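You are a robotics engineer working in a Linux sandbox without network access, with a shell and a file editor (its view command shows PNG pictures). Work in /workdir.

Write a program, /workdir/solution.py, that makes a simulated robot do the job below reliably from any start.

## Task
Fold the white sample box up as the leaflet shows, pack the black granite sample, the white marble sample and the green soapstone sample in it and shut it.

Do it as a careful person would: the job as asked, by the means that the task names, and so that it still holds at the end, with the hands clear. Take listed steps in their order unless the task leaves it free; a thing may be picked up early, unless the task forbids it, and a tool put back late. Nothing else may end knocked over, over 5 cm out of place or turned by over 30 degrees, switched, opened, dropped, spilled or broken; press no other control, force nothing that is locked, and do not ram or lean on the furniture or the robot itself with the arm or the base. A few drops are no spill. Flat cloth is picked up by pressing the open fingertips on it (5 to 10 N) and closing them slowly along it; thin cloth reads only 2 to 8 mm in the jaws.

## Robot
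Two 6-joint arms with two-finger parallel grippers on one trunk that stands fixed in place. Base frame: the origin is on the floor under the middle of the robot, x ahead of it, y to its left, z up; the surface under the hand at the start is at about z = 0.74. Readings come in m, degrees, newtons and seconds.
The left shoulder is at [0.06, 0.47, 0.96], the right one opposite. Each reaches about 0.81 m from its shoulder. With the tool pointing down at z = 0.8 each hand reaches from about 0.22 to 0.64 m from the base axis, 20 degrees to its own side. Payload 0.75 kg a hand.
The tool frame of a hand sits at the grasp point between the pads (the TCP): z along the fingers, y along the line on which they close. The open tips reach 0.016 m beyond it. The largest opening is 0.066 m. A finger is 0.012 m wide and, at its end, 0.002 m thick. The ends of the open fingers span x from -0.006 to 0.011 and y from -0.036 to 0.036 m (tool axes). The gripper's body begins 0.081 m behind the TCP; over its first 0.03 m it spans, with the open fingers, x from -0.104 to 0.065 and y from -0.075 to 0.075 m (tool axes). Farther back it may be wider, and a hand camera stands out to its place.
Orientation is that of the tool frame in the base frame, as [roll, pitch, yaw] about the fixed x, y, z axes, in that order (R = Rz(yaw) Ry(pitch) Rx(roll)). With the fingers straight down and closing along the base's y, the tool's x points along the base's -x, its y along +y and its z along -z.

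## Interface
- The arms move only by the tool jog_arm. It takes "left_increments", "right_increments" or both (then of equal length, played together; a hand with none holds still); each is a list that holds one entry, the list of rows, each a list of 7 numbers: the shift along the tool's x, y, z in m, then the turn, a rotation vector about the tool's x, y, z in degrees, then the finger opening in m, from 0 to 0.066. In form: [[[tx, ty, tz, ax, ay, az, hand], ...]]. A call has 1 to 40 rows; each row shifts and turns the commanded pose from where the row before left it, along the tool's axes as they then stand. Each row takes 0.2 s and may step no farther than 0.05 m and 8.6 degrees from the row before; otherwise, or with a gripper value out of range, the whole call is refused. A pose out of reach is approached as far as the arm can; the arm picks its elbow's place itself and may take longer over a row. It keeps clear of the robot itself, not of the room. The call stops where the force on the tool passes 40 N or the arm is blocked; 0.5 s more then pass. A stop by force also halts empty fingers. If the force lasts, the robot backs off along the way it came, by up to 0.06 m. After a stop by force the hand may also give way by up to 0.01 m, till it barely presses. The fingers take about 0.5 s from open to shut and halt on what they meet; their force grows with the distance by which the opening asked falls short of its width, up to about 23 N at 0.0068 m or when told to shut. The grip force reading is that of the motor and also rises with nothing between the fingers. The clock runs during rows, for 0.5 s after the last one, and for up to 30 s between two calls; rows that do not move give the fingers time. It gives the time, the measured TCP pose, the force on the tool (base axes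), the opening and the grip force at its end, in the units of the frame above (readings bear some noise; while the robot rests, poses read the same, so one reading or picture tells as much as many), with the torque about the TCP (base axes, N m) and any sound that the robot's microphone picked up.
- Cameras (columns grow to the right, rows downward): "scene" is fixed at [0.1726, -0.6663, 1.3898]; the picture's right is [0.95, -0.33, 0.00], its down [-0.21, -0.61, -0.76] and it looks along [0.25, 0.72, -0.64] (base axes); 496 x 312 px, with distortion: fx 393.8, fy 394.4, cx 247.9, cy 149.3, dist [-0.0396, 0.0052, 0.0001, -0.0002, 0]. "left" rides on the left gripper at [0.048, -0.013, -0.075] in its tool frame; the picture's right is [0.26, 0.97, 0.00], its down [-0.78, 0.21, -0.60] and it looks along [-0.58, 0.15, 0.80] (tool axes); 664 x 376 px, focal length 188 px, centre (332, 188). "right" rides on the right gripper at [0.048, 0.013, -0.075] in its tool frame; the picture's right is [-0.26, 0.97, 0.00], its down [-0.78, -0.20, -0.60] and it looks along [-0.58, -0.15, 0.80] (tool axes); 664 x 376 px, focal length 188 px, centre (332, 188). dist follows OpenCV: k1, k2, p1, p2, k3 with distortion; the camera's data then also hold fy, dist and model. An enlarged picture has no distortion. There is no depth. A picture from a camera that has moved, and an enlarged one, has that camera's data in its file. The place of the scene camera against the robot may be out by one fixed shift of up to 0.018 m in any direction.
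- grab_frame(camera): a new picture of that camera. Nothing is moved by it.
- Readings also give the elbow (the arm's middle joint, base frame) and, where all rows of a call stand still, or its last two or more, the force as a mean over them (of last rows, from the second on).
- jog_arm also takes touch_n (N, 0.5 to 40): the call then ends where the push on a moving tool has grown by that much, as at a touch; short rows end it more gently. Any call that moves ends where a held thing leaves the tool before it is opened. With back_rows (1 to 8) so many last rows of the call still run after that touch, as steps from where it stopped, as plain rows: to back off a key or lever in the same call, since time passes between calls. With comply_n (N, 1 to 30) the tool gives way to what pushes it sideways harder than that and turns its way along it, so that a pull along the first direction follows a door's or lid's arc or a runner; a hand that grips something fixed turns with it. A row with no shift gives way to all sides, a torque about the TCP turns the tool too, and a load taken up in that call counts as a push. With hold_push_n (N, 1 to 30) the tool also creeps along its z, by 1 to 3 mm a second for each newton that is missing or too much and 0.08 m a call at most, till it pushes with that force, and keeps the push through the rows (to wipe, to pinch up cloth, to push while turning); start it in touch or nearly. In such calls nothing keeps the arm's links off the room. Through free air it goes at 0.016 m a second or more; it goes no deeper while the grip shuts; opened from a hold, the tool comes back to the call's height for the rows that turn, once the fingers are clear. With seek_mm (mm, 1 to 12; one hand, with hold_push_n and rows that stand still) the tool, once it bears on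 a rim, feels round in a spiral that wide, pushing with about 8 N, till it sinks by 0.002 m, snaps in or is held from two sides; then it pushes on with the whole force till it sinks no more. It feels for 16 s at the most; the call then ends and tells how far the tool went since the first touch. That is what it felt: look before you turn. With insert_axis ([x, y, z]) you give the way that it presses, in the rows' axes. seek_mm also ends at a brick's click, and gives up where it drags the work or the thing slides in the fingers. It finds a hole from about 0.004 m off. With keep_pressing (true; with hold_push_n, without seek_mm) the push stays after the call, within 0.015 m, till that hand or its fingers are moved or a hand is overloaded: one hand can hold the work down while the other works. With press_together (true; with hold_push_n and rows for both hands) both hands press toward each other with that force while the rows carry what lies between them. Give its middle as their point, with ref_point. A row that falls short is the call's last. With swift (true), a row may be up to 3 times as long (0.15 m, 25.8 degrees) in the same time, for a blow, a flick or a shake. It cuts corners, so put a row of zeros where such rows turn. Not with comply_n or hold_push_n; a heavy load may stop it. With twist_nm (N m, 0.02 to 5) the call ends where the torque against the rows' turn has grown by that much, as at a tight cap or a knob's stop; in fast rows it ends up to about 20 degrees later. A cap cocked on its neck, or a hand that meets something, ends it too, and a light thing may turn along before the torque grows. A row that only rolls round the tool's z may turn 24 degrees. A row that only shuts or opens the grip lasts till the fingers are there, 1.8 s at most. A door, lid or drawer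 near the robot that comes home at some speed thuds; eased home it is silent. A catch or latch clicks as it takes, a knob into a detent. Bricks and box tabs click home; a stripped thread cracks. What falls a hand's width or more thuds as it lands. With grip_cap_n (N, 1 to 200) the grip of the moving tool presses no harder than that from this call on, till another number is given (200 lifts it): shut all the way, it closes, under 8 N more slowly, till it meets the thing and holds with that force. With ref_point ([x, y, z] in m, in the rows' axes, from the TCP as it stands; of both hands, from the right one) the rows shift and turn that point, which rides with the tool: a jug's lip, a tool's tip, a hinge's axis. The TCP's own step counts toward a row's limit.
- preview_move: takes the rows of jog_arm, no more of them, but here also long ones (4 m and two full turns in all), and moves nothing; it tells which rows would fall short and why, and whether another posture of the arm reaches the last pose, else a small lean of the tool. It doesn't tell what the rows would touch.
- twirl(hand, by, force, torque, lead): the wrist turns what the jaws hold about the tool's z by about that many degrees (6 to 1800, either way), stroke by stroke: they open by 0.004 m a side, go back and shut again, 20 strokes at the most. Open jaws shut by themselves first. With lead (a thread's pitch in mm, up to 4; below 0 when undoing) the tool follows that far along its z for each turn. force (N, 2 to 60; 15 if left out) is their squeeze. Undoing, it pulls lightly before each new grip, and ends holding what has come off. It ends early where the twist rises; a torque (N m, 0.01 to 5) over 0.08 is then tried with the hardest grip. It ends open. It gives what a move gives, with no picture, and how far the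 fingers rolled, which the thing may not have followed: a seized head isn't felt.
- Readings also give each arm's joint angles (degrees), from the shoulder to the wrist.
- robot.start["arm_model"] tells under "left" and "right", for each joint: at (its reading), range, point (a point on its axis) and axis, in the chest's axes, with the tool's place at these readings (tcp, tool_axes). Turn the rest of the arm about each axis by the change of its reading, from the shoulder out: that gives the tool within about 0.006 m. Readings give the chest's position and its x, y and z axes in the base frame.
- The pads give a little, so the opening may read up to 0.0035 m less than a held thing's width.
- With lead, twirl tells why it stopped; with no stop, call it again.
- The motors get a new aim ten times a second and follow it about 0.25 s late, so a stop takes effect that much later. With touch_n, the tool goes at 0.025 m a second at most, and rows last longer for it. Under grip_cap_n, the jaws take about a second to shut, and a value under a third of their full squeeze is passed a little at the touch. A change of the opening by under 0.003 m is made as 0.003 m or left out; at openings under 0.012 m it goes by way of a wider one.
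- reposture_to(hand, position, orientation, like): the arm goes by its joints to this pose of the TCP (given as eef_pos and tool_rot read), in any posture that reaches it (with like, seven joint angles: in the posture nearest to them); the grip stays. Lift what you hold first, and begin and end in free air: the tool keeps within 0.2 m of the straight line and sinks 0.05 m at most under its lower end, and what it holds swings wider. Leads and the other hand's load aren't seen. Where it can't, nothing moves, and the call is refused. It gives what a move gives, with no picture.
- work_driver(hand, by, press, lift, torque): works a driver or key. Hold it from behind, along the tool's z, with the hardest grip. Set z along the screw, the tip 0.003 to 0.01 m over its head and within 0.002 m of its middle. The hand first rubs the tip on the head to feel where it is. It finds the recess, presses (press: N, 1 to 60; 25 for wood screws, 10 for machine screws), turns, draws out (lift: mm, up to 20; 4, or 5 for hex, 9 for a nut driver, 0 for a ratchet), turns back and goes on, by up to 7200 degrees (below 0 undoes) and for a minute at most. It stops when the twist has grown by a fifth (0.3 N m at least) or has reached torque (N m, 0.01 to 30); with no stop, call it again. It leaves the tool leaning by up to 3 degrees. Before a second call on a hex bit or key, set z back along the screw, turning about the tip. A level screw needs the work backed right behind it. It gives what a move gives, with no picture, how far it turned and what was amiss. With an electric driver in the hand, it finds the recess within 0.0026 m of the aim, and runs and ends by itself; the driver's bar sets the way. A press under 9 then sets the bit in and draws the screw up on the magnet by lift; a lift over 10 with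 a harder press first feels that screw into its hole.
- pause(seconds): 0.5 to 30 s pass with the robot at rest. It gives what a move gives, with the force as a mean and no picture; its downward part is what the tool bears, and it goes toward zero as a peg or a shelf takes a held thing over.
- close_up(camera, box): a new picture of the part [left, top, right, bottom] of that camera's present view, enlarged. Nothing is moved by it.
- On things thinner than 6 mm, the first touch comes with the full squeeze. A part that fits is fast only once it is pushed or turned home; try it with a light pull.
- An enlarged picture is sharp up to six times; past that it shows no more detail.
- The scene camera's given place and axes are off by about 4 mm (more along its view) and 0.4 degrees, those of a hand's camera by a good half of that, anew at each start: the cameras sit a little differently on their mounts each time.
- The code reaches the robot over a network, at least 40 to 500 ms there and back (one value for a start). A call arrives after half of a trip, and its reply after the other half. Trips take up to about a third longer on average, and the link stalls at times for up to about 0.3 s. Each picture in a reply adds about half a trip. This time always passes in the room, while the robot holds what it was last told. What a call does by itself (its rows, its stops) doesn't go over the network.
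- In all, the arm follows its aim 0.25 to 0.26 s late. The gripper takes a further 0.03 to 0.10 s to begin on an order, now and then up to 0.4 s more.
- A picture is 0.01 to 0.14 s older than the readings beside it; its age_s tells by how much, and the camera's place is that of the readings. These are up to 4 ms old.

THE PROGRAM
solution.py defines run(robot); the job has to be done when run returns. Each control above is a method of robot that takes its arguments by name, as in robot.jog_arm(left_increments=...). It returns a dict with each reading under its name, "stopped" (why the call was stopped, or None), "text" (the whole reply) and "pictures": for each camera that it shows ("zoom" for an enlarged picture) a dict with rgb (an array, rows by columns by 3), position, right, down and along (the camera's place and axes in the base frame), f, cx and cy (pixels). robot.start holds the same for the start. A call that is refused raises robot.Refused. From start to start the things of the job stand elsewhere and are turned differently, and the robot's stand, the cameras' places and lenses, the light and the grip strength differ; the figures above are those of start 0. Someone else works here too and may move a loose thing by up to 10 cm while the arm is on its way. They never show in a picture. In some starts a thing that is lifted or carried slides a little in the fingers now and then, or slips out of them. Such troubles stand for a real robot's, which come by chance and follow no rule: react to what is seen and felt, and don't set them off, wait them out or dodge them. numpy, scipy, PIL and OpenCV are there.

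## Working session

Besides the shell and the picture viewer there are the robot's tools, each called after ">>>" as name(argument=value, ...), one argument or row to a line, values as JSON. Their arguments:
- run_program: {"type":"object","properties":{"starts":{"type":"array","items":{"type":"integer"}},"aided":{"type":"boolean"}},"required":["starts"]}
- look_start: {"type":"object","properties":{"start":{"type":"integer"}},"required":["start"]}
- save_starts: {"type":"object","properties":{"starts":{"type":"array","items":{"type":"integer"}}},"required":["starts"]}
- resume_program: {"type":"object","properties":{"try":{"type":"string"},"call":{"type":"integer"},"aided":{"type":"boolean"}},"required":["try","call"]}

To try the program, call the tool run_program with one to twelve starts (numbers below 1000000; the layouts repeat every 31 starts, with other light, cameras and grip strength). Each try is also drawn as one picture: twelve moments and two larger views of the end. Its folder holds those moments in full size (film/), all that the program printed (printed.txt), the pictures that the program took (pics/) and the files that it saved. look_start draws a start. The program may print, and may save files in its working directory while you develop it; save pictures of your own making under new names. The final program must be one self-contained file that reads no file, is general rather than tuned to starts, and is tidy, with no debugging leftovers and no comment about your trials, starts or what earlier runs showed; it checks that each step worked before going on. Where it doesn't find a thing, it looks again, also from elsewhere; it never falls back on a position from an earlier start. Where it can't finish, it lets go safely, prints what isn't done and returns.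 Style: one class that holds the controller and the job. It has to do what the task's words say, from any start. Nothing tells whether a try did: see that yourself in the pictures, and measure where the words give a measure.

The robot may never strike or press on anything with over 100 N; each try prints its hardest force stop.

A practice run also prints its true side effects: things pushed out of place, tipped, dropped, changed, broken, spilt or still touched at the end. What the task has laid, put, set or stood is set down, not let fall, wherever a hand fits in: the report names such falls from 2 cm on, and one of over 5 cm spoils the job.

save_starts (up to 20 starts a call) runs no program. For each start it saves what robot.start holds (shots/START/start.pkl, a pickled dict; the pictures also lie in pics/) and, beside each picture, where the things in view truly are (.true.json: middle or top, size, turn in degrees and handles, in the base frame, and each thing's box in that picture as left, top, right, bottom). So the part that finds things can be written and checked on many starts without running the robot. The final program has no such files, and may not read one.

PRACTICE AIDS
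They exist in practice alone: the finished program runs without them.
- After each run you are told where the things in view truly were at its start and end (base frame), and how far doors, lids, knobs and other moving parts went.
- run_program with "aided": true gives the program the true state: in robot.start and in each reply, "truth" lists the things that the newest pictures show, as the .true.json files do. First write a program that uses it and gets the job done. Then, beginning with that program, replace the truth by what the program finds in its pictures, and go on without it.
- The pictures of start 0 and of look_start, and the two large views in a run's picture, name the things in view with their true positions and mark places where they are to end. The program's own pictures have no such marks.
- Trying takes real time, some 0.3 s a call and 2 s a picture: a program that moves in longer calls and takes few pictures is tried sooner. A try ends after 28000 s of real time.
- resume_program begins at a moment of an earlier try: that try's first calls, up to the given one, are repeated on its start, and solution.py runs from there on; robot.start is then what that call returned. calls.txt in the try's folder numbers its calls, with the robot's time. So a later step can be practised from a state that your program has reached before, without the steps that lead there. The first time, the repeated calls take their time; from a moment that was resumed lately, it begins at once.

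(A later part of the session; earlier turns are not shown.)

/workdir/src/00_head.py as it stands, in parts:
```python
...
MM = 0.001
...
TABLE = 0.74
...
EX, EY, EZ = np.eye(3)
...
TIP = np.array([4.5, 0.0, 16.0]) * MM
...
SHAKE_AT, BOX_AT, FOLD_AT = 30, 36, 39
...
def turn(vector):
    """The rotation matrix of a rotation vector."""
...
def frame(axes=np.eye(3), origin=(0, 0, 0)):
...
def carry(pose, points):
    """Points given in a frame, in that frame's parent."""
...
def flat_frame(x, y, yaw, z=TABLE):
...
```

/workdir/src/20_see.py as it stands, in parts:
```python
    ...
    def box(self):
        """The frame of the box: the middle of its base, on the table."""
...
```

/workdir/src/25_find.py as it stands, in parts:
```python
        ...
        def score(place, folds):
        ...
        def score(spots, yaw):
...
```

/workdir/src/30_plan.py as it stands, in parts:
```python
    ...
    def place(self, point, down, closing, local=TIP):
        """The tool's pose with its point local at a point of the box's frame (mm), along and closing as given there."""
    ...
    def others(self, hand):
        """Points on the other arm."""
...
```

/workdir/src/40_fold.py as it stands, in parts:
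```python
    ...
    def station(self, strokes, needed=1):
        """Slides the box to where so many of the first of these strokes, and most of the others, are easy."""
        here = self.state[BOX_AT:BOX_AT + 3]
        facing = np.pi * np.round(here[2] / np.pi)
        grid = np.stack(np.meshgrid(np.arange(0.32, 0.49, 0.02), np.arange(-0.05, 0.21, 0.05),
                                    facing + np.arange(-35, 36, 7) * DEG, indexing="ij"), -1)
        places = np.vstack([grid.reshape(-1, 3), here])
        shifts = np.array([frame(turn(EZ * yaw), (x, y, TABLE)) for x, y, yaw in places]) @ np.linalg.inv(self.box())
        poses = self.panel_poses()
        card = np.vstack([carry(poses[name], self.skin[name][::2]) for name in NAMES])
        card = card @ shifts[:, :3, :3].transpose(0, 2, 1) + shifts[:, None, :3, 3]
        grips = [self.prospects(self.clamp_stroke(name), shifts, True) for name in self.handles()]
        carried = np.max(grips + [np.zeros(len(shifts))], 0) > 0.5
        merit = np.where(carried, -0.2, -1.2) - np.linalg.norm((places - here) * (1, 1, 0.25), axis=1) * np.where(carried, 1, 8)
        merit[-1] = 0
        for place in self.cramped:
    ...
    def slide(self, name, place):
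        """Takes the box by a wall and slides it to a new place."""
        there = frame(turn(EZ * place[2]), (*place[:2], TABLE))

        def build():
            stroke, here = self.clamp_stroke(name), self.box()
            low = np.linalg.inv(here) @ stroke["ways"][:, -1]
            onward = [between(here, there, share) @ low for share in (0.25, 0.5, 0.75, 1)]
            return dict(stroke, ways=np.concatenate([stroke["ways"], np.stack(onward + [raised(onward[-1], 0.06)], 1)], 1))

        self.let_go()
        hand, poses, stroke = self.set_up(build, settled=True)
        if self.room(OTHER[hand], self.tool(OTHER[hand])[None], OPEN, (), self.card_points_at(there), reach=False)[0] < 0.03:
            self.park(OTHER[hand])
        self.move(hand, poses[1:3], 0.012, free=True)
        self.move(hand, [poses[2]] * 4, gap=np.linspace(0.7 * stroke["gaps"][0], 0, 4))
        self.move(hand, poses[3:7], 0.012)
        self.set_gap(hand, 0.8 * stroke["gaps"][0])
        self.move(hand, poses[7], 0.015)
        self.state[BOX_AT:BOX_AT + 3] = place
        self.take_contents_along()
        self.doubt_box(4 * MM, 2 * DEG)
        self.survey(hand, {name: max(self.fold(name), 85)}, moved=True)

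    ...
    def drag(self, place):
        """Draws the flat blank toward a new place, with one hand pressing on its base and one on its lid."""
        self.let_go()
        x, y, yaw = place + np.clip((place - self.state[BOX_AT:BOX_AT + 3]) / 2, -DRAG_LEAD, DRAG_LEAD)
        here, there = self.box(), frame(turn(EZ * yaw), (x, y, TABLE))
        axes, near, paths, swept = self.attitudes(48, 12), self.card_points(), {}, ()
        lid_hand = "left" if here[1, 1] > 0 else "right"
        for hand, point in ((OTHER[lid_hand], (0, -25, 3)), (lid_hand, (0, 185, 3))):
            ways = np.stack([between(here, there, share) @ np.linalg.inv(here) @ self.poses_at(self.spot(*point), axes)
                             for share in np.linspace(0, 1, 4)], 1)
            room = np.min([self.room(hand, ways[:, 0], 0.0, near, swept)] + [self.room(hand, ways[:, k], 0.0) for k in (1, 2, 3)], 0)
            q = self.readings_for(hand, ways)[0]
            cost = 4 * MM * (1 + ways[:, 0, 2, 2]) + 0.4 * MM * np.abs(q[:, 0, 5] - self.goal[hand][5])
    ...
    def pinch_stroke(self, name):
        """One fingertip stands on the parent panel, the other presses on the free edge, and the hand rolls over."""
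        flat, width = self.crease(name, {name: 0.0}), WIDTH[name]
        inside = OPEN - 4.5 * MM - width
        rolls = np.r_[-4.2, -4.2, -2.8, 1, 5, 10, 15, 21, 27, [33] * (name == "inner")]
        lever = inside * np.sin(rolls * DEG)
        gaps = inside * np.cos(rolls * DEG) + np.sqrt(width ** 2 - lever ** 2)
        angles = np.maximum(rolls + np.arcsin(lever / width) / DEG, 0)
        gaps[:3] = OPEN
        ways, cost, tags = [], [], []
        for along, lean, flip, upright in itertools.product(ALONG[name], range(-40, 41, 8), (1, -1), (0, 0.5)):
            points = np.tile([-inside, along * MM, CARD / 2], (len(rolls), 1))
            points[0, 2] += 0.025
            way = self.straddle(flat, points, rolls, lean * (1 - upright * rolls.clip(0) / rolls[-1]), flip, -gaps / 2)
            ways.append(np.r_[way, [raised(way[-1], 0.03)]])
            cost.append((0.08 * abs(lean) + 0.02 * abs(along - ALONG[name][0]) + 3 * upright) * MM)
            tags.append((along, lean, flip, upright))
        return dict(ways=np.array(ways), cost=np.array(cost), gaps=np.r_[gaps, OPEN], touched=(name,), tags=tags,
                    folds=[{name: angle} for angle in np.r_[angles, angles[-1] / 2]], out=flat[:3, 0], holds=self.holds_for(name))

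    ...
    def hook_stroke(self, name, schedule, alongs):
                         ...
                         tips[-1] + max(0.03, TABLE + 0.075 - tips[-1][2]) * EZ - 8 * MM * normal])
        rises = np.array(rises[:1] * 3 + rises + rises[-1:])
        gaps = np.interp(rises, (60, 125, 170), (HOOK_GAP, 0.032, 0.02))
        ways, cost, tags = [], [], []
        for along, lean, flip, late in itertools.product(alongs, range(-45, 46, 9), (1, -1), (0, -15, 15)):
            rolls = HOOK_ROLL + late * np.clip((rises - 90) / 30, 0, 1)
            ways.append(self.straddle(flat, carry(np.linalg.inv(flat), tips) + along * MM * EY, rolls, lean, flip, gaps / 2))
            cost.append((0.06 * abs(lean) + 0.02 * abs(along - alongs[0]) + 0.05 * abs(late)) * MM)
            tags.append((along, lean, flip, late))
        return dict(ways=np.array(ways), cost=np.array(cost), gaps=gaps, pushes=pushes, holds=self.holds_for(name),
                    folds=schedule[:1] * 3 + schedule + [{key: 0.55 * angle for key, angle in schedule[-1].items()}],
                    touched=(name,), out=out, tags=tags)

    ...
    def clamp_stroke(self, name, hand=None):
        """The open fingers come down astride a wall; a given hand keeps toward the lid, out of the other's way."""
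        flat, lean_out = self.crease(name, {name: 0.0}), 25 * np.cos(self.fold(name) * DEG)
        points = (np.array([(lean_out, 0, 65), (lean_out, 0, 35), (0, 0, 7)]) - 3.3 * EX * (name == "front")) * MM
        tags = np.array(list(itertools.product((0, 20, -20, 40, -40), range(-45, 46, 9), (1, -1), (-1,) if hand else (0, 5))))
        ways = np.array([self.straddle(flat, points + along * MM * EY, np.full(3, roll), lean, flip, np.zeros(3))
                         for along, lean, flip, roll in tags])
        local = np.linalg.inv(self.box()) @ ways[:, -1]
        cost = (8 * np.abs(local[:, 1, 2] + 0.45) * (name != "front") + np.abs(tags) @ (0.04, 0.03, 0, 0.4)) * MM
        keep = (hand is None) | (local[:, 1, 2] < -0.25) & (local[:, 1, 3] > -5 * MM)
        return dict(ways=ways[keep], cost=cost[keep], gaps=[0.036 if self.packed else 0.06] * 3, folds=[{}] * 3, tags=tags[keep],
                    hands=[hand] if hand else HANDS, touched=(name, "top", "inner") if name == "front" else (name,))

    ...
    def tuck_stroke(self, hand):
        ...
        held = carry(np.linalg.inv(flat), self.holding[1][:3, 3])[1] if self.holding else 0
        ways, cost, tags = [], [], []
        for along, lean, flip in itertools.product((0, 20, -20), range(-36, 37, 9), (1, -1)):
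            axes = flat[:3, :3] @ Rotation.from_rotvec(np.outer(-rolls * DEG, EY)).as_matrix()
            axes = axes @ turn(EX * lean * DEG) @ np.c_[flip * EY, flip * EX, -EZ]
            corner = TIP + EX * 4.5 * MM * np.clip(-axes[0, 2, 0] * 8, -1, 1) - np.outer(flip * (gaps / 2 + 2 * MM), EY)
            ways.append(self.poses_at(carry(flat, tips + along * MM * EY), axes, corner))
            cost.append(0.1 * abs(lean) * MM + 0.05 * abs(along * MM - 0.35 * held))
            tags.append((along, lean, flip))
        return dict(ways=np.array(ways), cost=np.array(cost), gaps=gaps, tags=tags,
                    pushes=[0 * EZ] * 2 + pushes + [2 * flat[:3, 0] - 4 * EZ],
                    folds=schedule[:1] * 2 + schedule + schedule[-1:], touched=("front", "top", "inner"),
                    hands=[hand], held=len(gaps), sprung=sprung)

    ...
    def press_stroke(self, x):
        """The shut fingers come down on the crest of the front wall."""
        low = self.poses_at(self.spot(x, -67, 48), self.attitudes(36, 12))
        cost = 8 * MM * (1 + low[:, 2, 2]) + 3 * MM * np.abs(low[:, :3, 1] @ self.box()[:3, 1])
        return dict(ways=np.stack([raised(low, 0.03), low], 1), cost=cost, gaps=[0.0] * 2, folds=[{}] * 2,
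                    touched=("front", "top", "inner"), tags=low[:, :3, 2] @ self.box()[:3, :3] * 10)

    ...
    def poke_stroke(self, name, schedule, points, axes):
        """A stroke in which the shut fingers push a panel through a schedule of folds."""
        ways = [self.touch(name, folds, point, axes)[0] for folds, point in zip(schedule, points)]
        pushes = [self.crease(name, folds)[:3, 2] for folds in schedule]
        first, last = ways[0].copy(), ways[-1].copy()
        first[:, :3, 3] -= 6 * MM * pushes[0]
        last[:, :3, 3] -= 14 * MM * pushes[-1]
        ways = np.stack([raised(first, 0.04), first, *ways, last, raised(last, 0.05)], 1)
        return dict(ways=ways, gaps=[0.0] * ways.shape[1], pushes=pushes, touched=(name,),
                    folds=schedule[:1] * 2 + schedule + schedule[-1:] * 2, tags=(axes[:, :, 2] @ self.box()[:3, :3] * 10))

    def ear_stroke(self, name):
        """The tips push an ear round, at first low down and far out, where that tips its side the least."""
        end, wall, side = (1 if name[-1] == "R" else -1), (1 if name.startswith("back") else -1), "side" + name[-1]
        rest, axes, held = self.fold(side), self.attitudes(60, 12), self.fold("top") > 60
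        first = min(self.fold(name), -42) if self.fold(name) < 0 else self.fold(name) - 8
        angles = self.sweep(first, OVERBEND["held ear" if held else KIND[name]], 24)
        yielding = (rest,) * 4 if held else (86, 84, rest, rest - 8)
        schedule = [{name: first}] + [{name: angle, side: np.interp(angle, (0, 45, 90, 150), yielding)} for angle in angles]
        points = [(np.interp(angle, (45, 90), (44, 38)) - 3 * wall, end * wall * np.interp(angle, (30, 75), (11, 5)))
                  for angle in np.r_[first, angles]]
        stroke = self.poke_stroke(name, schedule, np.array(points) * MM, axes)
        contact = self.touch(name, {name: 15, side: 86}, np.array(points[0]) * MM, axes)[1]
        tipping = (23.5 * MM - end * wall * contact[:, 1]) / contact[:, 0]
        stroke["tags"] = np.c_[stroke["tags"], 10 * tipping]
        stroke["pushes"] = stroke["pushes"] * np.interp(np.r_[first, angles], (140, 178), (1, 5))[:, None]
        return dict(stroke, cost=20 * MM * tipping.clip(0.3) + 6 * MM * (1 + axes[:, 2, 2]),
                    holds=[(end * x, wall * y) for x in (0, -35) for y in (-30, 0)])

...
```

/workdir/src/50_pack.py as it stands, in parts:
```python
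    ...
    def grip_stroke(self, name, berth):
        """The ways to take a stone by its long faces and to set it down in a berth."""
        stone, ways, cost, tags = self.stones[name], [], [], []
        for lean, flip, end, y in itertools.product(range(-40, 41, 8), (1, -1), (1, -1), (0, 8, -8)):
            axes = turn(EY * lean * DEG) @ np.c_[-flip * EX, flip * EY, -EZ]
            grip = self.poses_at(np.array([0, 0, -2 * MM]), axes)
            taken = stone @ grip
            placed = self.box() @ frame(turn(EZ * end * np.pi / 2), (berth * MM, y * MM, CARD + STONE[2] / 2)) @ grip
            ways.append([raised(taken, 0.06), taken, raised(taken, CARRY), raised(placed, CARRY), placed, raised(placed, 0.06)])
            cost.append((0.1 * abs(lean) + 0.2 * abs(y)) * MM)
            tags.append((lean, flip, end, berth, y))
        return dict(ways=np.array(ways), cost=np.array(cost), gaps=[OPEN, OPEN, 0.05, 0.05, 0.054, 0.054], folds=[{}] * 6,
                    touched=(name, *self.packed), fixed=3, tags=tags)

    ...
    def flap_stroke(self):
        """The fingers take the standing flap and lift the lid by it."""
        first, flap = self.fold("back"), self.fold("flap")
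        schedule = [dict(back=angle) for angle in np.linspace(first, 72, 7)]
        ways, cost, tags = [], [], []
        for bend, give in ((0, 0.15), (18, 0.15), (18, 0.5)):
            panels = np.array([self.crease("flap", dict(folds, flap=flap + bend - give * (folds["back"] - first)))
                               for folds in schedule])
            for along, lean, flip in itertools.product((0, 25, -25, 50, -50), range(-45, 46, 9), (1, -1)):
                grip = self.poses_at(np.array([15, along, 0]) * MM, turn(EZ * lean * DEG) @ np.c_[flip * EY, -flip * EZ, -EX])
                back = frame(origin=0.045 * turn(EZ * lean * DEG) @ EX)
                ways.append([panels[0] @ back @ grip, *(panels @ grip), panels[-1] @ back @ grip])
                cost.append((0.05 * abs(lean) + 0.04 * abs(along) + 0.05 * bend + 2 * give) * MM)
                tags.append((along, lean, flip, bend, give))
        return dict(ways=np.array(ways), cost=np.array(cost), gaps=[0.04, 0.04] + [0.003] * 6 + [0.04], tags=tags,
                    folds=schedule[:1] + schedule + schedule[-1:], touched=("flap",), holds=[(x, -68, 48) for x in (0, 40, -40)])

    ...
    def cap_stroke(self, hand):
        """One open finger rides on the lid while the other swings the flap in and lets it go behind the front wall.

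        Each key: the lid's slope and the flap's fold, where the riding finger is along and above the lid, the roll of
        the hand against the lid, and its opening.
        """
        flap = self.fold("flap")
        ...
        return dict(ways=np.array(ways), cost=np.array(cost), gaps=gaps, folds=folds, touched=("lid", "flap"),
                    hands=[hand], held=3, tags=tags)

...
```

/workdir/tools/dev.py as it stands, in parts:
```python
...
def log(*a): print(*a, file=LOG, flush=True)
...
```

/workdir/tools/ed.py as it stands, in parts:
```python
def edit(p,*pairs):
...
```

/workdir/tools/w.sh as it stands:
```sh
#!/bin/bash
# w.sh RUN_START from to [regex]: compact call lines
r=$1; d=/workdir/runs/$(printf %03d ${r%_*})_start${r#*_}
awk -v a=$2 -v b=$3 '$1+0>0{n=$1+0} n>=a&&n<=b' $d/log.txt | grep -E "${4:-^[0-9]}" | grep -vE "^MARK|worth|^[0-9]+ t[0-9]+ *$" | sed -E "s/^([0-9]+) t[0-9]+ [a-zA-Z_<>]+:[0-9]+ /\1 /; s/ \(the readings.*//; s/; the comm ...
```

```bash
cd /workdir && W=150 bash tools/w.sh 60_21 0 999 'follow|nudge|press_tabs|!!|tuck [LR]' | grep -v travel; grep -E "==|UPSET" runs/060_start21/log.txt | tr '\n' ';'
```

```text
239 tuck L tip -19,-162,46 miss 1,2,0 F -3,0,2 g44.1 
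240 follow L tip -18,-84,52 miss 2,-10,-2 F 5,-9,14 g43.3 front=91.0 top=15.1 inner=17.7 feR=98.6 feL=98.5 
241 tuck L tip -19,-78,59 miss 1,-4,-3 F -16,-9,-2 g42.9 top=14.0 inner=18.6 feR=93.1 feL=92.8 box 420,49,144 
242 follow L tip -20,-70,53 miss 0,4,-1 F -5,-5,11 g43.9 top=32.9 inner=23.7 feR=94.0 feL=93.7 box 419,49,144 
243 follow L tip -21,-68,47 miss -1,-13,2 F 11,-4,2 g50.0 top=54.1 inner=19.6 
244 follow L tip -22,-71,37 miss -2,-13,8 F 23,2,18 g45.8 front=83.9 top=89.4 inner=26.2 sideR=89.7 feR=89.2 feL=89.2 
245 follow L tip -22,-65,43 miss -2,-10,-2 F -12,-1,-0 g49.6 front=90.5 top=69.7 inner=15.4 
246 follow L tip -23,-69,36 miss -3,-12,8 F 18,1,17 g45.0 front=82.5 top=88.2 inner=26.3 
247 follow L tip -23,-61,12 miss -3,6,5 F 12,2,7 g36.3 front=88.6 top=96.7 inner=61.6 box 420,49,144 
248 nudge L tip -23,-56,13 miss -3,11,6 F 8,1,-0 g28.7 inner=56.4 box 421,50,145 
249 nudge L tip -23,-58,14 miss -3,9,8 F 1,3,8 g22.6 top=95.8 inner=62.9 
250 nudge L tip -23,-59,14 miss -3,8,8 F -8,3,11 g19.4 top=85.1 inner=78.5 
251 nudge L tip -23,-64,14 miss -3,4,8 F 3,1,10 g8.7 front=90.2 top=70.7 inner=109.4 sideR=88.6 
252 nudge L tip -23,-64,14 miss -3,4,10 F 1,1,20 g8.7 top=71.7 inner=108.5 
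253 nudge L tip -23,-64,13 miss -3,4,10 F 5,1,24 g8.7 top=74.9 inner=105.4 
254 nudge L tip -24,-64,13 miss -4,4,10 F 9,0,15 g8.7 
265 set_up left 
266 press_tabs L tip 3,-67,49 miss 3,0,1 F 3,-1,14 g0.0 top=80.8 inner=98.2 box 422,49,145 !! heard: click, click
267 press_tabs L tip 3,-66,48 miss 3,1,-0 F -1,1,24 g0.0 top=90.2 inner=88.9 
268 press_tabs L tip 2,-68,74 miss 2,-1,-4 F -0,-0,-5 g0.0 
== tuck the inner wall down 0;== click the tabs home 0;
```

```bash
cd /workdir && cp -r src src_before_tidy && cat src/20_see.py
```

```text
    # ---------------------------------------------------------------- the model of the box

    @staticmethod
    def model_edges(spacing=4 * MM):
        """Points on the blank's cut edges: panel number, place, outward direction, and whether wood lies beyond."""
        found = []

        def add(name, a, b, outward, wide):
            count = max(1, int(np.linalg.norm(b - a) / spacing))
            for share in (np.arange(count) + 0.5) / count:
                found.append((NAMES.index(name), *(a + share * (b - a)), 0, *outward, 0, wide))

        for name, (_, _, _, outline, uncut) in PANELS.items():
            corners = np.array(outline) * MM
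            following = np.roll(corners, -1, 0)
            sense = np.sign(np.sum(corners[:, 0] * following[:, 1] - corners[:, 1] * following[:, 0]))
            for k, (a, b) in enumerate(zip(corners, following)):
                if k not in uncut:
                    along = unit(b - a)
                    slit = name in ("front", "back") or ("ear" in name and k == 4)
                    add(name, a, b, sense * np.array([along[1], -along[0]]), not slit)
        found = np.array(found)
        return found[:, 0].astype(int), found[:, 1:4], found[:, 4:7], found[:, 7] > 0

    def box(self):
        """The frame of the box: the middle of its base, on the table."""
        x, y, yaw = self.state[BOX_AT:BOX_AT + 3]
        return frame(turn(EZ * yaw), (x, y, TABLE))

    def fold(self, name):
        return self.state[FOLD_AT + NAMES.index(name)] / DEG

    def panel_poses(self, folds=None):
        """For each panel, the pose that takes the flat blank's coordinates to the room. folds overrides angles."""
        poses = {}
        for name, (parent, pivot, axis, _, _) in PANELS.items():
            if parent is None:
                poses[name] = self.box()
            else:
                angle = (folds or {}).get(name, self.fold(name))
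                axes, pivot = turn(np.r_[axis, 0] * angle * DEG), np.r_[np.array(pivot) * MM, CARD / 2]
                poses[name] = poses[parent] @ frame(axes, pivot - axes @ pivot)
        return poses

    def doubt(self, index, spread, value=None):
        """Forgets what is known of one estimated quantity."""
        self.cov[index], self.cov[:, index] = 0, 0
        self.cov[index, index] = spread ** 2
        if value is not None:
            self.state[index] = value

    def doubt_box(self, shift, yaw):
        for k, spread in enumerate((shift, shift, yaw)):
            self.cov[BOX_AT + k, BOX_AT + k] += spread ** 2

    def expect(self, name, angle, spread):
        self.doubt(FOLD_AT + NAMES.index(name), spread * DEG, angle * DEG)

    # ---------------------------------------------------------------- the cameras

    def take(self, hand):
        """A new picture from a hand's camera."""
        return self.prepare(hand, self.robot.grab_frame(camera=hand)["pictures"][hand])

    @staticmethod
    def tints(picture):
        """For each pixel: its colour as a share of the picture's bright level, how warm it is and how green."""
        rgb = cv2.GaussianBlur(picture["rgb"].astype("f4"), (0, 0), 0.7) + 3
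        red, green, blue = np.log(rgb).transpose(2, 0, 1)
        return rgb / np.percentile(rgb.max(2), 90), red - blue, green - (red + blue) / 2

    def wood_tint(self, picture):
        """How warm and how green the table top looks to one camera."""
        rgb, warmth, greenness = self.tints(picture)
        lit = rgb.max(2) > 0.6
        level = np.percentile(warmth[lit], 85)
        return level, np.median(greenness[lit & (np.abs(warmth - level) < 0.04)])

    def prepare(self, hand, picture):
        """A picture with the channels that the searches use. Those that tell a material run from -1 to 1."""
        rgb, warmth, greenness = self.tints(picture)
        value, blue, grey = rgb.max(2), rgb[..., 2], rgb.mean(2)
        cool = np.clip((self.wood[hand][0] - 0.2 - warmth) / 0.08, -1, 1)
        green = np.minimum(cool, (greenness - self.wood[hand][1]) / 0.03)
        plain = np.clip((self.wood[hand][1] + 0.03 - greenness) / 0.03, -1, 1)
        not_wood = np.maximum(cool, (0.42 - value) / 0.06).clip(-1, 1)
        groove = 1 - blue / cv2.morphologyEx(blue, cv2.MORPH_CLOSE, np.ones((9, 9), "u1"))
        lit = np.clip((cv2.morphologyEx(value, cv2.MORPH_CLOSE, np.ones((7, 7), "u1")) - 0.28) / 0.1, 0, 1)
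        veins = cv2.blur(np.abs(grey / cv2.medianBlur(grey, 5) - 1).clip(0, 0.05), (5, 5))
        view = dict(hand=hand, joints=self.joints[hand].copy(), gap=self.opening(hand),
                    focal=picture["f"], centre=np.array([picture["cx"], picture["cy"]]) - 0.5,
                    blue=blue, grey=grey, warmth=warmth, cool=cool, not_wood=not_wood,
                    dark=cv2.dilate(1 - lit, np.ones((7, 7), "u1")) > 0.9,
                    card=np.minimum.reduce([cool, np.where(value < 0.7, plain, 1), (0.22 - groove) / 0.06]).clip(-1, 1) * lit,
                    black=np.minimum.reduce([not_wood, plain, (0.8 - value) / 0.08]).clip(-1, 1), green=green.clip(-1, 1),
                    white=np.minimum.reduce([cool, plain, (value - 0.7) / 0.08]).clip(-1, 1),
                    sooty=np.minimum(plain, (0.45 - value) / 0.08).clip(-1, 1),
                    veined=np.minimum(cool, 2 * veins / np.median(veins[value > 0.6]) - 4.5).clip(-0.5, 1))
        robot = self.cover(view, self.robot_solids(), 6) & (value < 0.62) & (cool > -1)
        view["robot"] = cv2.dilate(robot.view("u1"), np.ones((5, 5), "u1")) > 0
        return view

    def mount(self, hand):
        own = self.state[ARM_AT[hand]:]
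        shift, axes = MOUNT[hand]
        return frame(turn(np.array(axes) * DEG) @ turn(own[9:12]), np.array(shift) * MM + own[6:9])

    def camera(self, view):
        """The camera's pose, and its twist (velocity at the origin, rate of turn) for each estimated quantity."""
        twists = np.zeros((STATE_SIZE, 6))

        def spin(index, axes, point):
            twists[index:index + len(axes)] = np.c_[np.cross(point, axes), axes]

        hand, shake = view["hand"], self.state[SHAKE_AT:SHAKE_AT + 6]
        at = ARM_AT[hand]
        tool, points, axes = self.true_chain(hand, view["joints"])
        tool = frame(turn(shake[3:]) @ tool[:3, :3], tool[:3, 3] + shake[:3])
        pose = tool @ self.mount(hand)
        spin(at, axes, points)
        twists[at + 6:at + 9, :3] = tool[:3, :3].T
        spin(at + 9, pose[:3, :3].T, pose[:3, 3])
        twists[at + 12:at + 15, :3] = twists[SHAKE_AT:SHAKE_AT + 3, :3] = np.eye(3)
        spin(SHAKE_AT + 3, np.eye(3), tool[:3, 3])
        return pose, twists

    @staticmethod
    def project(view, pose, points):
        """Pixels and depths of points."""
        local = (np.asarray(points) - pose[:3, 3]) @ pose[:3, :3]
        flat = local[..., :2] / np.maximum(local[..., 2:], 5 * MM)
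        return flat * view["focal"] + view["centre"], local[..., 2]

    def across(self, view, pose, points, along, outward):
        """Pixels of edge points, the edge's outward normal in the picture, and how a shift in the room moves it."""
        pixels, depth = self.project(view, pose, points)
        slope = np.stack([self.project(view, pose, points + 1e-4 * e)[0] - pixels for e in np.eye(3)], -1) / 1e-4
        tangent = unit(np.einsum("nij,nj->ni", slope, along))
        normal = np.c_[tangent[:, 1], -tangent[:, 0]]
        normal *= np.sign(np.einsum("ni,nij,nj->n", normal, slope, outward))[:, None]
        size = np.array(view["grey"].shape[::-1])
        inside = (depth > 0.02) & (pixels > 3).all(1) & (pixels < size - 4).all(1)
        return pixels, normal, np.einsum("ni,nij->nj", normal, slope), inside

    def hidden(self, eye, points, poses):
        """Which points lie behind a panel, as seen from the eye."""
        behind = np.zeros(len(points), bool)
        for name, pose in poses.items():
            back = np.linalg.inv(pose)
            start, ends = carry(back, eye) - EZ * CARD / 2, carry(back, points) - EZ * CARD / 2
            crossing = (start[2] * ends[:, 2] < 0) & (np.abs(ends[:, 2]) > 0.6 * CARD)
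            hit = start[:2] + (ends[crossing, :2] - start[:2]) * (start[2] / (start[2] - ends[crossing, 2:]))
            behind[crossing] |= self.outside_by(name, hit) < 2 * MM
        return behind

    @staticmethod
    def outside_by(name, points):
        """How far points in a panel's plane lie outside its convex outline; below zero inside."""
        corners = cv2.convexHull(np.array(PANELS[name][3], "f4"))[:, 0] * MM
        along = unit(np.roll(corners, -1, 0) - corners)
        normals = np.c_[along[:, 1], -along[:, 0]]
        return (points @ normals.T - np.sum(corners * normals, 1)).max(-1)

    def box_points(self, view, folds=None, visible_only=True):
        """The cut edges on the faces that the camera sees: pixels, normals, derivatives by the state, and which show.

        An edge shows only against something other than a white face of the box.
        """
        owner, flat, outward, _ = self.edges
        pose, twists = self.camera(view)
        poses = self.panel_poses(folds)
        stack = np.array([poses[name] for name in NAMES])
        axes, origin = stack[owner, :3, :3], stack[owner, :3, 3]
        points = np.einsum("nij,nj->ni", axes, flat + EZ * CARD / 2) + origin
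        facing = np.sum(unit(pose[:3, 3] - points) * axes[:, :, 2], 1)
        points += axes[:, :, 2] * np.sign(facing)[:, None] * CARD / 2
        outward = np.einsum("nij,nj->ni", axes, outward)
        pixels, normal, slope, shows = self.across(view, pose, points, np.cross(outward, axes[:, :, 2]), outward)
        shows &= np.abs(facing) > 0.12
        if visible_only:
            shows &= sample(self.draw_box(view, pose, folds=folds), (pixels + 1.3 * normal)[None])[0] == 0
            shows[shows] = ~self.hidden(pose[:3, 3], points[shows], poses)
        wrench = np.c_[slope, np.cross(points, slope)]
        jacobian = -wrench @ twists.T
        jacobian[:, BOX_AT:BOX_AT + 2] = slope[:, :2]
        jacobian[:, BOX_AT + 2] = wrench @ np.r_[np.cross(poses["base"][:3, 3], EZ), EZ]
        moves = np.eye(len(NAMES), dtype=bool)
        for k, name in enumerate(NAMES[1:], 1):
            parent, pivot, axis = PANELS[name][:3]
            moves[k] |= moves[NAMES.index(parent)]
            axis, pivot = poses[name][:3, :3] @ np.r_[axis, 0], carry(poses[name], np.r_[np.array(pivot) * MM, CARD / 2])
            jacobian[:, FOLD_AT + k] = wrench @ np.r_[np.cross(pivot, axis), axis]
        jacobian[:, FOLD_AT:] *= moves[owner]
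        return pixels, normal, jacobian, shows

    def finger_points(self, view):
        """As box_points, for the outline of the two open fingertips in their own hand's picture."""
        hand = view["hand"]
        points, along, outward = [], [], []
        for s in (1, -1):
            near, far = np.array([9.0, s * 500 * view["gap"], 16]), np.array([-0.6, s * 500 * view["gap"], 16])
            for a, b, out in ((near, far, EZ), (far, far + (-8.8, s * 2.4, -25), -EX),
                              (near + (0, s * 2.5, 0), near + (5.3, s * 12.6, -25), EX + s * EY)):
                for share in np.linspace(0.2, 0.8, 6):
                    points.append((a + share * (b - a)) * MM)
                    along.append(unit(b - a))
                    outward.append(out)
        points, pose = np.array(points), self.mount(hand)
        pixels, normal, slope, shows = self.across(view, pose, points, np.array(along), np.array(outward, float))
        jacobian = np.zeros((len(points), STATE_SIZE))
        at = ARM_AT[hand]
        jacobian[:, at + 6:at + 9] = -slope
        jacobian[:, at + 9:at + 12] = -np.cross(points - pose[:3, 3], slope) @ pose[:3, :3]
        return pixels, normal, jacobian, shows

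    @staticmethod
    def strongest_step(image, mask, pixels, normal, reach, width, least):
        """Along each normal, where the image falls most steeply within reach: offsets, and which are clear."""
        pitch = 1.0 if reach.max() > 8 else 0.5
        offsets = np.arange(-np.ceil(reach.max()) - 3, np.ceil(reach.max()) + 3.01, pitch)
        grid = pixels[:, None] + normal[:, None] * offsets[None, :, None]
        drop = sample(image, grid - normal[:, None] * width / 2) - sample(image, grid + normal[:, None] * width / 2)
        if mask is not None:
            drop *= sample(mask, grid) == 0
        peak = np.zeros_like(drop)
        peak[:, 1:-1] = drop[:, 1:-1] * ((drop[:, 1:-1] >= drop[:, :-2]) & (drop[:, 1:-1] >= drop[:, 2:]))
        peak *= np.abs(offsets) <= reach[:, None]
        best = np.clip((peak * np.exp(-0.5 * (offsets / reach[:, None]) ** 2)).argmax(1), 1, len(offsets) - 2)
        a, b, c = (drop[np.arange(len(best)), best + k] for k in (-1, 0, 1))
        clear = (peak[np.arange(len(best)), best] > least) & (a > 0) & (c > 0)
        return offsets[best] + pitch * np.clip(0.5 * (a - c) / (a - 2 * b + c - 1e-9), -1, 1), clear

    def adjust(self, view, model, measure, limits, guess=None):
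        """Fits the estimate to the edges of a picture, from coarse to fine. Returns which show and which fit."""
        prior, cov = self.state.copy(), self.cov
        self.state = prior if guess is None else guess
        fitting = shows = None
        gain = np.zeros_like(cov)
        for limit in limits:
            pixels, normal, jacobian, shows = model(view)
            reach = np.clip(2.5 + 3 * np.sqrt(np.sum(jacobian @ cov * jacobian, 1)), 0, limit)
            fitting = np.zeros(len(shows), bool)
            if not shows.any():
                break
            used = np.flatnonzero(shows)
            offset, clear = measure(view, used, pixels[used], normal[used], reach[used])
            used, offset = used[clear], offset[clear]
            jacobian, scale = jacobian[used], np.maximum(reach[used] / 4, 0.7)
            target = offset + jacobian @ (self.state - prior)
            error = offset / 2
            for _ in range(5):
                weight = 1 / (1 + (error / scale) ** 2) / np.maximum(scale, 1.0) ** 2
                information = jacobian.T @ (jacobian * weight[:, None])
                gain = np.linalg.solve(np.eye(STATE_SIZE) + cov @ information, cov)
                change = gain @ (jacobian.T @ (weight * target))
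                error = target - jacobian @ change
            self.state = prior + change
            fitting[used] = np.abs(error) < 1.2
        if fitting.any():
            self.cov = (gain + gain.T) / 2
        return shows, fitting

    def measure_card(self, view, used, pixels, normal, reach):
        """Finds edges of the card: near by their brightness, far off and in the shade by their colour."""
        near, sharp = self.strongest_step(view["blue"], view["masked"], pixels, normal, np.minimum(reach, 8), 1.0, 0.035)
        far, clear = self.strongest_step(-view["warmth"], view["masked"], pixels, normal, reach, 4.0, 0.16)
        sharp &= reach <= 8
        return np.where(sharp, near, far), sharp | clear & (self.edges[3][used] | (reach <= 8))

    def measure_fingers(self, view, _, pixels, normal, reach):
        return self.strongest_step(-view["grey"], None, pixels, normal, reach, 1.0, 0.08)

    def observe(self, view, guess=None, widest=12):
        """Corrects the arm, the box and its folds by one picture. Returns which edge points show and which fit."""
        hand = view["hand"]
        for k in range(6):
            self.doubt(SHAKE_AT + k, 0.4 * MM if k < 3 else 0.12 * DEG, 0.0)
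        travel = np.linalg.norm((view["joints"] - self.seen_at[hand]) * (1, 1, 1, 1, 1, 0.3))
        joints = np.arange(6) + ARM_AT[hand]
        self.cov[joints, joints] += (0.1 * DEG) ** 2 * min(travel, 1.5)
        self.seen_at[hand] = view["joints"]
        others = self.cover(view, self.stone_solids(), 2)
        view["masked"] = (view["dark"] | view["robot"] | others).astype("u1")
        limits = [limit for limit in (40, 28, 18, 12, 8, 5, 3, 3) if limit <= widest]
        shows, fitting = self.adjust(view, self.box_points, self.measure_card, limits, guess)
        shows &= sample(view["masked"], self.box_points(view, visible_only=False)[0][None])[0] == 0
        return shows, fitting
```

```bash
cd /workdir && sed -n 148,214p src/25_find.py; cat src/30_plan.py; sed -n 226,246p src/40_fold.py
```

```text
        def score(spots, yaw):
            points = carry(flat_frame(0, 0, yaw), probes[:, :3]) + np.c_[spots, np.zeros(len(spots))][:, None]
            return sum(sample(evidence, self.project(view, camera, points)[0], cv2.BORDER_CONSTANT) @ probes[:, 3]
                       for view, camera, evidence in looks)

        spots, yaws = np.mgrid[0.48:0.85:0.01, -0.25:0.45:0.01].reshape(2, -1).T, np.arange(-120, -59, 3) * DEG
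        k, j = np.unravel_index(np.argmax([score(spots, yaw) for yaw in yaws]), (len(yaws), len(spots)))
        place = climb(lambda p: score(p[None, :2], p[2])[0], np.r_[spots[j], yaws[k]], (0.004, 0.004, DEG), 1)[0]
        return flat_frame(*place) @ slope

    def search_stone(self, view, name, near=None, reach=0.0):
        """The pose of a stone in a picture, or None. It is sought on the bare table, or anywhere within reach of near."""
        camera = self.camera(view)[0]
        over_card = cv2.dilate(self.draw_box(view, camera), np.ones((7, 7), "u1")) > 0
        free = ~(view["robot"] | self.cover(view, self.stone_solids(name) + [self.leaflet_solid(self.leaflet)], 1))
        against_card = {"white": "veined", "black": "sooty"}.get(name, name)
        colour = (np.where(over_card, view[against_card], view[name]) * free).astype("f4")
        shape = np.where(over_card, colour, view["not_wood"] * free).astype("f4")
        grid = np.mgrid[0.16:0.84:0.004, -0.66:0.66:0.004, TABLE + 0.012:1:1].transpose(1, 2, 3, 0)[:, :, 0]
        pixels, depth = self.project(view, camera, grid)
        plan = sample(colour, pixels, cv2.BORDER_CONSTANT) * (depth > 0)
        blob = uniform_filter(plan, 11) - uniform_filter(plan, 31).clip(-0.3)
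        allowed = (grid[..., 0] > BODY_FRONT + 0.03) & (np.abs(grid[..., 1]) < TABLE_END - 0.04)
        allowed &= (self.leaflet_distance(grid) > 0.02) & (depth > 0)
        if near is None:
            allowed &= uniform_filter(sample(over_card.astype("f4"), pixels), 9) < 0.1
        else:
            allowed &= np.linalg.norm(grid[..., :2] - near[:2], axis=-1) < reach
        for _ in range(3 if near is None else 1):
            spot = grid.reshape(-1, 3)[np.argmax(np.where(allowed, blob, -9))]
            pose = self.fit_stone(view, name, spot, colour, shape, free)
            if pose is not None:
                return pose
            allowed &= np.linalg.norm(grid - spot, axis=-1) > 0.07
        return None

    def fit_stone(self, view, name, spot, colour, shape, free):
        """Fits a stone's outline to the evidence about a spot. Returns its pose, if it is a stone that lies there."""
        camera, on_card = self.camera(view)[0], self.on_card(spot)
        height = TABLE + STONE[2] / 2 + CARD * on_card

        def solid(place, grown=0.0):
            half = STONE / 2 + grown * (EX + EY)
            return carry(flat_frame(*place, height), cuboid(-half, half))

        def score(place):
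            return self.support(shape, self.cover(view, [solid(place)], camera=camera))

        fits = [climb(score, (*spot[:2], yaw * DEG), (0.008, 0.008, 16 * DEG), 4) for yaw in (0, 60, 120)]
        place = max(fits, key=lambda fit: fit[1])[0]
        inside = self.cover(view, [solid(place)], camera=camera)
        around = self.cover(view, [solid(place, 0.015)], camera=camera) & ~inside
        area = cv2.contourArea(cv2.convexHull(self.project(view, camera, solid(place))[0].astype("f4"))) + 1
        filled, shown = self.support(colour, inside) / area, np.count_nonzero(inside & free) / area
        ringed = self.support(shape, around) / (np.count_nonzero(around) + 1)
        strayed = np.linalg.norm(place[:2] - spot[:2])
        log("   stone", name, place / (MM, MM, DEG), "filled %.2f shown %.2f ring %.2f" % (filled, shown, ringed))
        self.debug = place, filled, shown, ringed, strayed, score(place) / area, on_card, area
        fits = filled > 0.05 and shown > 0.6 and strayed < 0.04
        fits &= ringed < (-0.1 if name == "white" else -0.4) if on_card else ringed < -0.55 and score(place) > 0.3 * area
        return flat_frame(*place, height) if fits else None

    def on_card(self, point):
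        """Whether a point of the room lies over a panel of the blank that is flat on the table."""
        return any(pose[2, 2] > 0.9 and self.outside_by(name, carry(np.linalg.inv(pose), point)[:2]) < 0
                   for name, pose in self.panel_poses().items())
    # ---------------------------------------------------------------- room for the hands

    @staticmethod
    def hand_corners(gap):
        """Points on the outline of a hand, in its tool frame."""
        blocks = [corner for block in HAND_BLOCKS for corner in itertools.product(
            *(np.linspace(low, high, 2 + (high - low) // 60) for low, high in zip(*block)))]
        fingers = [(4.5 + sx * width, sy * (gap / 2 / MM + y), 16 - back) for back, width, thick in FINGER
                   for sx in (1, -1) for sy in (1, -1) for y in (0, thick)]
        return np.array(blocks + fingers) * MM

    @staticmethod
    def hand_distance(points, gap, spare=0.0):
        """How far points given in the tool frame lie outside the hand; the last stretch of the fingers is spared."""
        x, y, z = (points[..., k] / np.float32(MM) for k in range(3))
        back, aside = 16 - z, np.abs(y) - gap / 2 / MM
        distance = np.maximum.reduce([spare / MM - back, back - 92, -aside, aside - 25, (aside - 2 - 0.42 * back) * 0.92,
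                                      np.abs(x - 4.5) - 30, (np.abs(x - 4.5) - 5 - 0.36 * back) * 0.94])
        for low, high in HAND_BLOCKS:
            np.minimum(distance, np.maximum.reduce([low[0] - x, x - high[0], low[1] - y, y - high[1],
                                                    low[2] - z, z - high[2]]), out=distance)
        return distance * MM

    def arm_points(self, hand, pose=None, gap=None):
        """Points on a hand and its forearm, as it stands or in a pose."""
        q = self.joints[hand] if pose is None else self.readings_for(hand, pose)[0]
        pose, points, _ = self.true_chain(hand, q)
        corners = self.hand_corners(self.gap[hand] if gap is None else gap)
        ring = np.vstack([np.eye(3), -np.eye(3)]) * 0.03
        forearm = [points[3] + share * (points[2] - points[3]) + ring for share in (0, 0.15, 0.3, 0.5, 0.75)]
        return np.vstack([carry(pose, corners)] + forearm)

    def card_points(self, folds=None, without=()):
        """Points on the stones and on the panels that stand off the table."""
        poses = self.panel_poses(folds)
        points = np.vstack([carry(poses[name], self.skin[name]) for name in NAMES if name not in without]
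                           + [carry(pose, self.skin["stone"]) for name, pose in self.stones.items() if name not in without])
        return points[points[:, 2] > TABLE + 6 * MM]

    @staticmethod
    def model_skin():
        """For each panel, points in its middle plane: close together on its outline, sparse inside."""
        skin = {"stone": np.mgrid[-1:1:8j, -1:1:6j, 1:1:1j].reshape(3, -1).T * STONE / 2}
        for name, (_, _, _, outline, _) in PANELS.items():
            corners = np.array(outline)
            rim = [np.linspace(a, b, int(np.linalg.norm(b - a) / 8) + 1, endpoint=False)
                   for a, b in zip(corners, np.roll(corners, -1, 0))]
            low, high = corners.min(0), corners.max(0)
            grid = np.mgrid[low[0] + 11:high[0] - 5:15, low[1] + 11:high[1] - 5:15].reshape(2, -1).T
            flat = np.vstack(rim + [grid[Job.outside_by(name, grid * MM) < 0]])
            skin[name] = np.c_[flat * MM, np.full(len(flat), CARD / 2)]
        return skin

    def leaflet_distance(self, points):
        if self.leaflet is None:
            return np.ones(points.shape[:-1])
        local = carry(np.linalg.inv(self.leaflet), points)
        return np.maximum.reduce([local[..., 2], np.abs(local[..., 0]) - 0.21, local[..., 1] - 0.3])

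    def table_room(self, poses):
        return (poses[..., 2, :3] @ self.hull.T).min(-1) + poses[..., 2, 3] - TABLE - 8 * MM

    def open_room(self, poses):
        """How far a hand in these poses keeps from the table, the walls, the robot's body and the leaflet."""
        corners = self.hull @ np.swapaxes(poses[..., :3, :3], -1, -2) + poses[..., None, :3, 3]
        body = np.maximum(corners[..., 0] - BODY_FRONT, corners[..., 2] - BODY_TOP)
        room = np.minimum.reduce([body, TABLE_END - np.abs(corners[..., 1]), self.leaflet_distance(corners) - 12 * MM])
        return np.minimum(room.min(-1), self.table_room(poses))

    def narrow(self, room, poses, gap, points, margin, spare=0.0):
        """Lowers the room of each pose to the hand's distance from some points, less a margin."""
        alive = np.flatnonzero(room > -10 * MM)
        if len(points) and len(alive):
            low, high = poses[alive, :3, 3].min(0) - 0.24, poses[alive, :3, 3].max(0) + 0.24
            points = points[((points > low) & (points < high)).all(1)].astype("f4")
            for part in np.array_split(alive, 1 + len(alive) * len(points) // 200000):
                local = (points - poses[part, None, :3, 3].astype("f4")) @ poses[part, :3, :3].astype("f4")
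                room[part] = np.minimum(room[part], self.hand_distance(local, gap, spare).min(1, initial=1) - margin)

    def room(self, hand, poses, gap, near=(), far=(), spare=0.0, reach=True):
        """The clearance of a hand in each of many poses, less the margin that each kind of obstacle calls for.

        near are points of things that the hand works among, far are points of things to stay well clear of.
        """
        room = self.open_room(poses)
        if reach:
            room = np.minimum(room, 0.2 * (self.readings_for(hand, poses)[1] - 2 * DEG))
        self.narrow(room, poses, gap, near, 2.5 * MM, spare)
        self.narrow(room, poses, gap, far, 15 * MM)
        return room

    @staticmethod
    def attitudes(most=60, pitch=10, rolls=12):
        """Tool orientations that lean up to so many degrees from straight down."""
        leans = [(a, b, 0) for a in range(-most, most + 1, pitch) for b in range(-most, most + 1, pitch)
                 if np.hypot(a, b) <= most + 1]
        spins = Rotation.from_rotvec(np.outer(np.arange(rolls) * 2 * np.pi / rolls, EZ)).as_matrix()
        axes = Rotation.from_rotvec(np.array(leans) * DEG).as_matrix()[:, None] @ spins @ np.diag([-1.0, 1, -1])
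        return axes.reshape(-1, 3, 3)

    @staticmethod
    def poses_at(point, axes, local=TIP):
        """Tool poses with these axes that have the tool's point local at a point of the room."""
        origin = point - (axes @ local[..., None])[..., 0]
        poses = np.zeros(origin.shape[:-1] + (4, 4))
        poses[..., :3, :3], poses[..., :3, 3], poses[..., 3, 3] = axes, origin, 1
        return poses

    def spot(self, x, y, z):
        """A point of the box's frame, given in mm, in the room."""
        return carry(self.box(), np.array([x, y, z]) * MM)

    def place(self, point, down, closing, local=TIP):
        """The tool's pose with its point local at a point of the box's frame (mm), along and closing as given there."""
        z = unit(down)
        y = unit(closing - z * (z @ closing))
        axes = np.c_[np.cross(y, z), y, z]
        return self.box() @ frame(axes, np.array(point) * MM - axes @ local)

    def others(self, hand):
        """Points on the other arm."""
        return self.arm_points(OTHER[hand])

    def joint_path(self, hand, start, end, pace):
        """Joint readings, one per row, straight in the joints; the last rows are short."""
        shift = np.linalg.norm(self.chain(hand, start)[0][:3, 3] - self.chain(hand, end)[0][:3, 3])
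        count = int(np.ceil(max(shift / pace, np.abs(end - start).max() / (7 * DEG), 1e-3)))
        return [start + (end - start) * share / count for share in np.r_[1:count, count - 0.4, count - 0.1, count]]

    def route(self, hand, pose, gaps):
        """The joint readings by which a hand goes to a pose: straight out from among things, across, and straight in.

        gaps are its openings on the way out and on the way in. Also returns the poses on the way across.
        """
        near, far = self.card_points(), self.others(hand)

        def clearance(poses, widths):
            room = np.min([self.room(hand, poses, width, near, far, reach=False) for width in widths], 0)
            return np.minimum(room, poses[:, 2, 3] + poses[:, 2, :3] @ TIP - TABLE - CARD)

        def outlets(start, width):
            found = []
            for size, up in [(0, 1)] + list(itertools.product((0.03, 0.06, 0.1, 0.16), (1, 0.5, 0))):
                away = size * unit(up * EZ - (1 - up) * start[:3, 2])
                leg = np.array([frame(origin=share * away) @ start for share in np.linspace(0, 1, 2 + int(size / 0.012))])
                q, slack = self.readings_for(hand, leg)
                if slack.min() > 0 and np.abs(np.diff(q, axis=0)).max() < 40 * DEG or size == 0:
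                    room = clearance(leg, [width])
                    found.append((size + 0.01 * (1 - up) + 30 * max(0, min(room[0], 4 * MM) - room.min() - 1 * MM), q[-1]))
            return found

        def crossing(length, *stops):
            path = [q for a, b in zip(stops, stops[1:]) for q in self.joint_path(hand, a, b, 0.02)]
            poses = np.array([self.true_chain(hand, q)[0] for q in [stops[0]] + path])
            room = clearance(poses, set(gaps)).min()
            return Route(length + 15 * max(0, 0.02 - room), length, room, stops, poses)

        best, ends = None, itertools.product(outlets(self.tool(hand), gaps[0]), outlets(pose, gaps[1]))
        for (out, first), (back, second) in sorted(ends, key=lambda pair: pair[0][0] + pair[1][0]):
            if best is None or out + back < best.cost:
                best = min(filter(None, (best, crossing(out + back, first, second))), key=lambda route: route.cost)
        if best.room < 0:
            (first, second), worst = best.stops, best.poses[clearance(best.poses, set(gaps)).argmin()]
            shifts = [size * unit(way) for size in (0.05, 0.1) for way in itertools.product((-1, 0, 1), (-1, 0, 1), (0, 1))]
            vias, slack = self.readings_for(hand, np.array([frame(origin=shift) @ worst for shift in shifts]))
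            best = min([best] + [crossing(best.length + 0.05, first, via, second) for via in vias[slack > 0]],
                       key=lambda route: route.cost)
        return [self.goal[hand], *best.stops, self.readings_for(hand, pose)[0]], best.poses

    def travel(self, hand, pose, gap=None, insist=True):
        """Takes the hand to a pose through free air. insist lets it send the other hand away if that bars the way."""
        if self.readings_for(hand, pose)[1] < 0:
            raise Upset(f"the {hand} hand cannot reach where it is needed")
        gaps = self.gap[hand], self.gap[hand] if gap is None else gap
        stops, across = self.route(hand, pose, gaps)
        room = np.ones(len(across))
        self.narrow(room, across, max(gaps), self.others(hand), 6 * MM)
        if insist and room.min() < 0 and not self.holds_stone(OTHER[hand]):
            log("   barred", room.min())
            self.park(OTHER[hand])
            stops, _ = self.route(hand, pose, gaps)
        before, points = self.joints[hand], []
        for leg, (a, b) in enumerate(zip(stops, stops[1:])):
            if np.abs(b - (before if leg == 0 else a)).max() > 1e-4 or leg == 1:
                path = self.joint_path(hand, a, b, 0.04 if 0 < leg < len(stops) - 2 else 0.02)
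                points += [(q, np.zeros(6), gaps[leg > 0]) for q in path]
        try:
            self.play({hand: self.rows_for(hand, points)})
        except Upset:
            passed = np.argmin([np.abs(point[0] - self.joints[hand]).sum() for point in points])
            self.play({hand: self.rows_for(hand, points[max(passed - 3, 0):passed + 1][::-1])})
            raise
        self.learn_friction(hand, before)
        """Places both hands for a stroke and looks from there. Returns the hand, its poses and the stroke.

        settled forbids to move the box for it; stone is one that the look has to show where it is thought to be.
        """
        doubts = 0
        for _ in range(8):
            stroke = build()
            hand, k, hold, room = self.choose(stroke)
            log("  choose", hand, stroke["tags"][k], "room %.1f" % (room / MM), hold is not None and carry(np.linalg.inv(self.box()) @ hold, TIP) / MM, hold is not None and self.box()[:3, :3].T @ hold[:3, 2] * 10)
            least = -(2 + min(len(self.cramped), 3) + 3 * settled) * MM
            if room < least:
                self.cramped.append(self.state[BOX_AT:BOX_AT + 3].copy())
                if settled or "held" in stroke:
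                    break
                self.station([stroke])
                continue
            holder, first, gap = OTHER[hand], stroke["ways"][k, 0], stroke["gaps"][0]
            if hold is None and "held" not in stroke:
                self.let_go()
                self.make_way(hand, stroke["ways"][k], gap)
            elif hold is not None and not (self.holding and np.allclose(hold, self.holding[1])):
```

```bash
cd /workdir && python3 -c "import black" 2>&1; python3 -c "import yapf" 2>&1; python3 -c "import pyflakes" 2>&1; python3 - <<'E'
import sys; sys.path.insert(0,'tools')
from ed import edit
edit('src/25_find.py',("        self.debug = place, filled, shown, ringed, strayed, score(place) / area, on_card, area\n",""))
edit('src/30_plan.py',(("    def place(self, point","    def others("),""))
edit('src/20_see.py',("warmth=warmth, cool=cool, not_wood","warmth=warmth, not_wood"),
 ("        x, y, yaw = self.state[BOX_AT:BOX_AT + 3]\n        return frame(turn(EZ * yaw), (x, y, TABLE))","        return flat_frame(*self.state[BOX_AT:BOX_AT + 3])"))
edit('src/40_fold.py',
('''log("  choose", hand, stroke["tags"][k], "room %.1f" % (room / MM), hold is not None and carry(np.linalg.inv(self.box()) @ hold, TIP) / MM, hold is not None and self.box()[:3, :3].T @ hold[:3, 2] * 10)''','''log("  choose", hand, k, "room %.1f" % (room / MM))'''),
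("ways, cost, tags = [], [], []","ways, cost = [], []"),
("            tags.append((along, lean, flip, upright))\n",""),
("            tags.append((along, lean, flip, late))\n",""),
("            tags.append((along, lean, flip))\n",""),
("touched=(name,), tags=tags,","touched=(name,),"),
("out=out, tags=tags)","out=out)"),
("gaps=gaps, tags=tags,","gaps=gaps,"),
(", tags=low[:, :3, 2] @ self.box()[:3, :3] * 10)",")"),
(", tags=(axes[:, :, 2] @ self.box()[:3, :3] * 10))",")"),
('''        stroke["tags"] = np.c_[stroke["tags"], 10 * tipping]\n''',""),
(" tags=tags[keep],",""),
("tags","styles"),
("np.array([frame(turn(EZ * yaw), (x, y, TABLE)) for x, y, yaw in places])","np.array([flat_frame(*place) for place in places])"),
("there = frame(turn(EZ * place[2]), (*place[:2], TABLE))","there = flat_frame(*place)"),
("self.box(), frame(turn(EZ * yaw), (x, y, TABLE))","self.box(), flat_frame(x, y, yaw)"),
)
edit('src/50_pack.py',
("stone, ways, cost, tags = self.stones[name], [], [], []","stone, ways, cost = self.stones[name], [], []"),
("            tags.append((lean, flip, end, berth, y))\n",""),
("fixed=3, tags=tags)","fixed=3)"),
("ways, cost, tags = [], [], []","ways, cost = [], []"),
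("                tags.append((along, lean, flip, bend, give))\n",""),
("[0.04], tags=tags,","[0.04],"),
("            tags.append((along, lean, flip))\n",""),
("held=3, tags=tags)","held=3)"))
E
grep -n "tags\|\"cool\"" src/*.py tools/dev.py tools/fake.py; awk 'length>120 && $0 !~ /^ *log\(/ {n++} END{print n}' src/*.py; for n in $(cat src/*.py | grep -oE "^    def [a-z_]+|^def [a-z_]+" | awk '{print $2}'); do c=$(cat src/*.py | grep -cE "\b$n\b"); [ $c -lt 2 ] && echo unused $n; done; for n in $(cat src/00_head.py | grep -oE "\b[A-Z][A-Z_]+\b" | sort -u); do c=$(cat src/*.py | grep -oE "\b$n\b" | wc -l); [ $c -lt 2 ] && echo unused $n; done
```

```text
Traceback (most recent call last):
  File "<string>", line 1, in <module>
    import black
ModuleNotFoundError: No module named 'black'
Traceback (most recent call last):
  File "<string>", line 1, in <module>
    import yapf
ModuleNotFoundError: No module named 'yapf'
Traceback (most recent call last):
  File "<string>", line 1, in <module>
    import pyflakes
ModuleNotFoundError: No module named 'pyflakes'
61
unused __init__
unused BORDER_REPLICATE
unused INTER_LINEAR
unused LR
```

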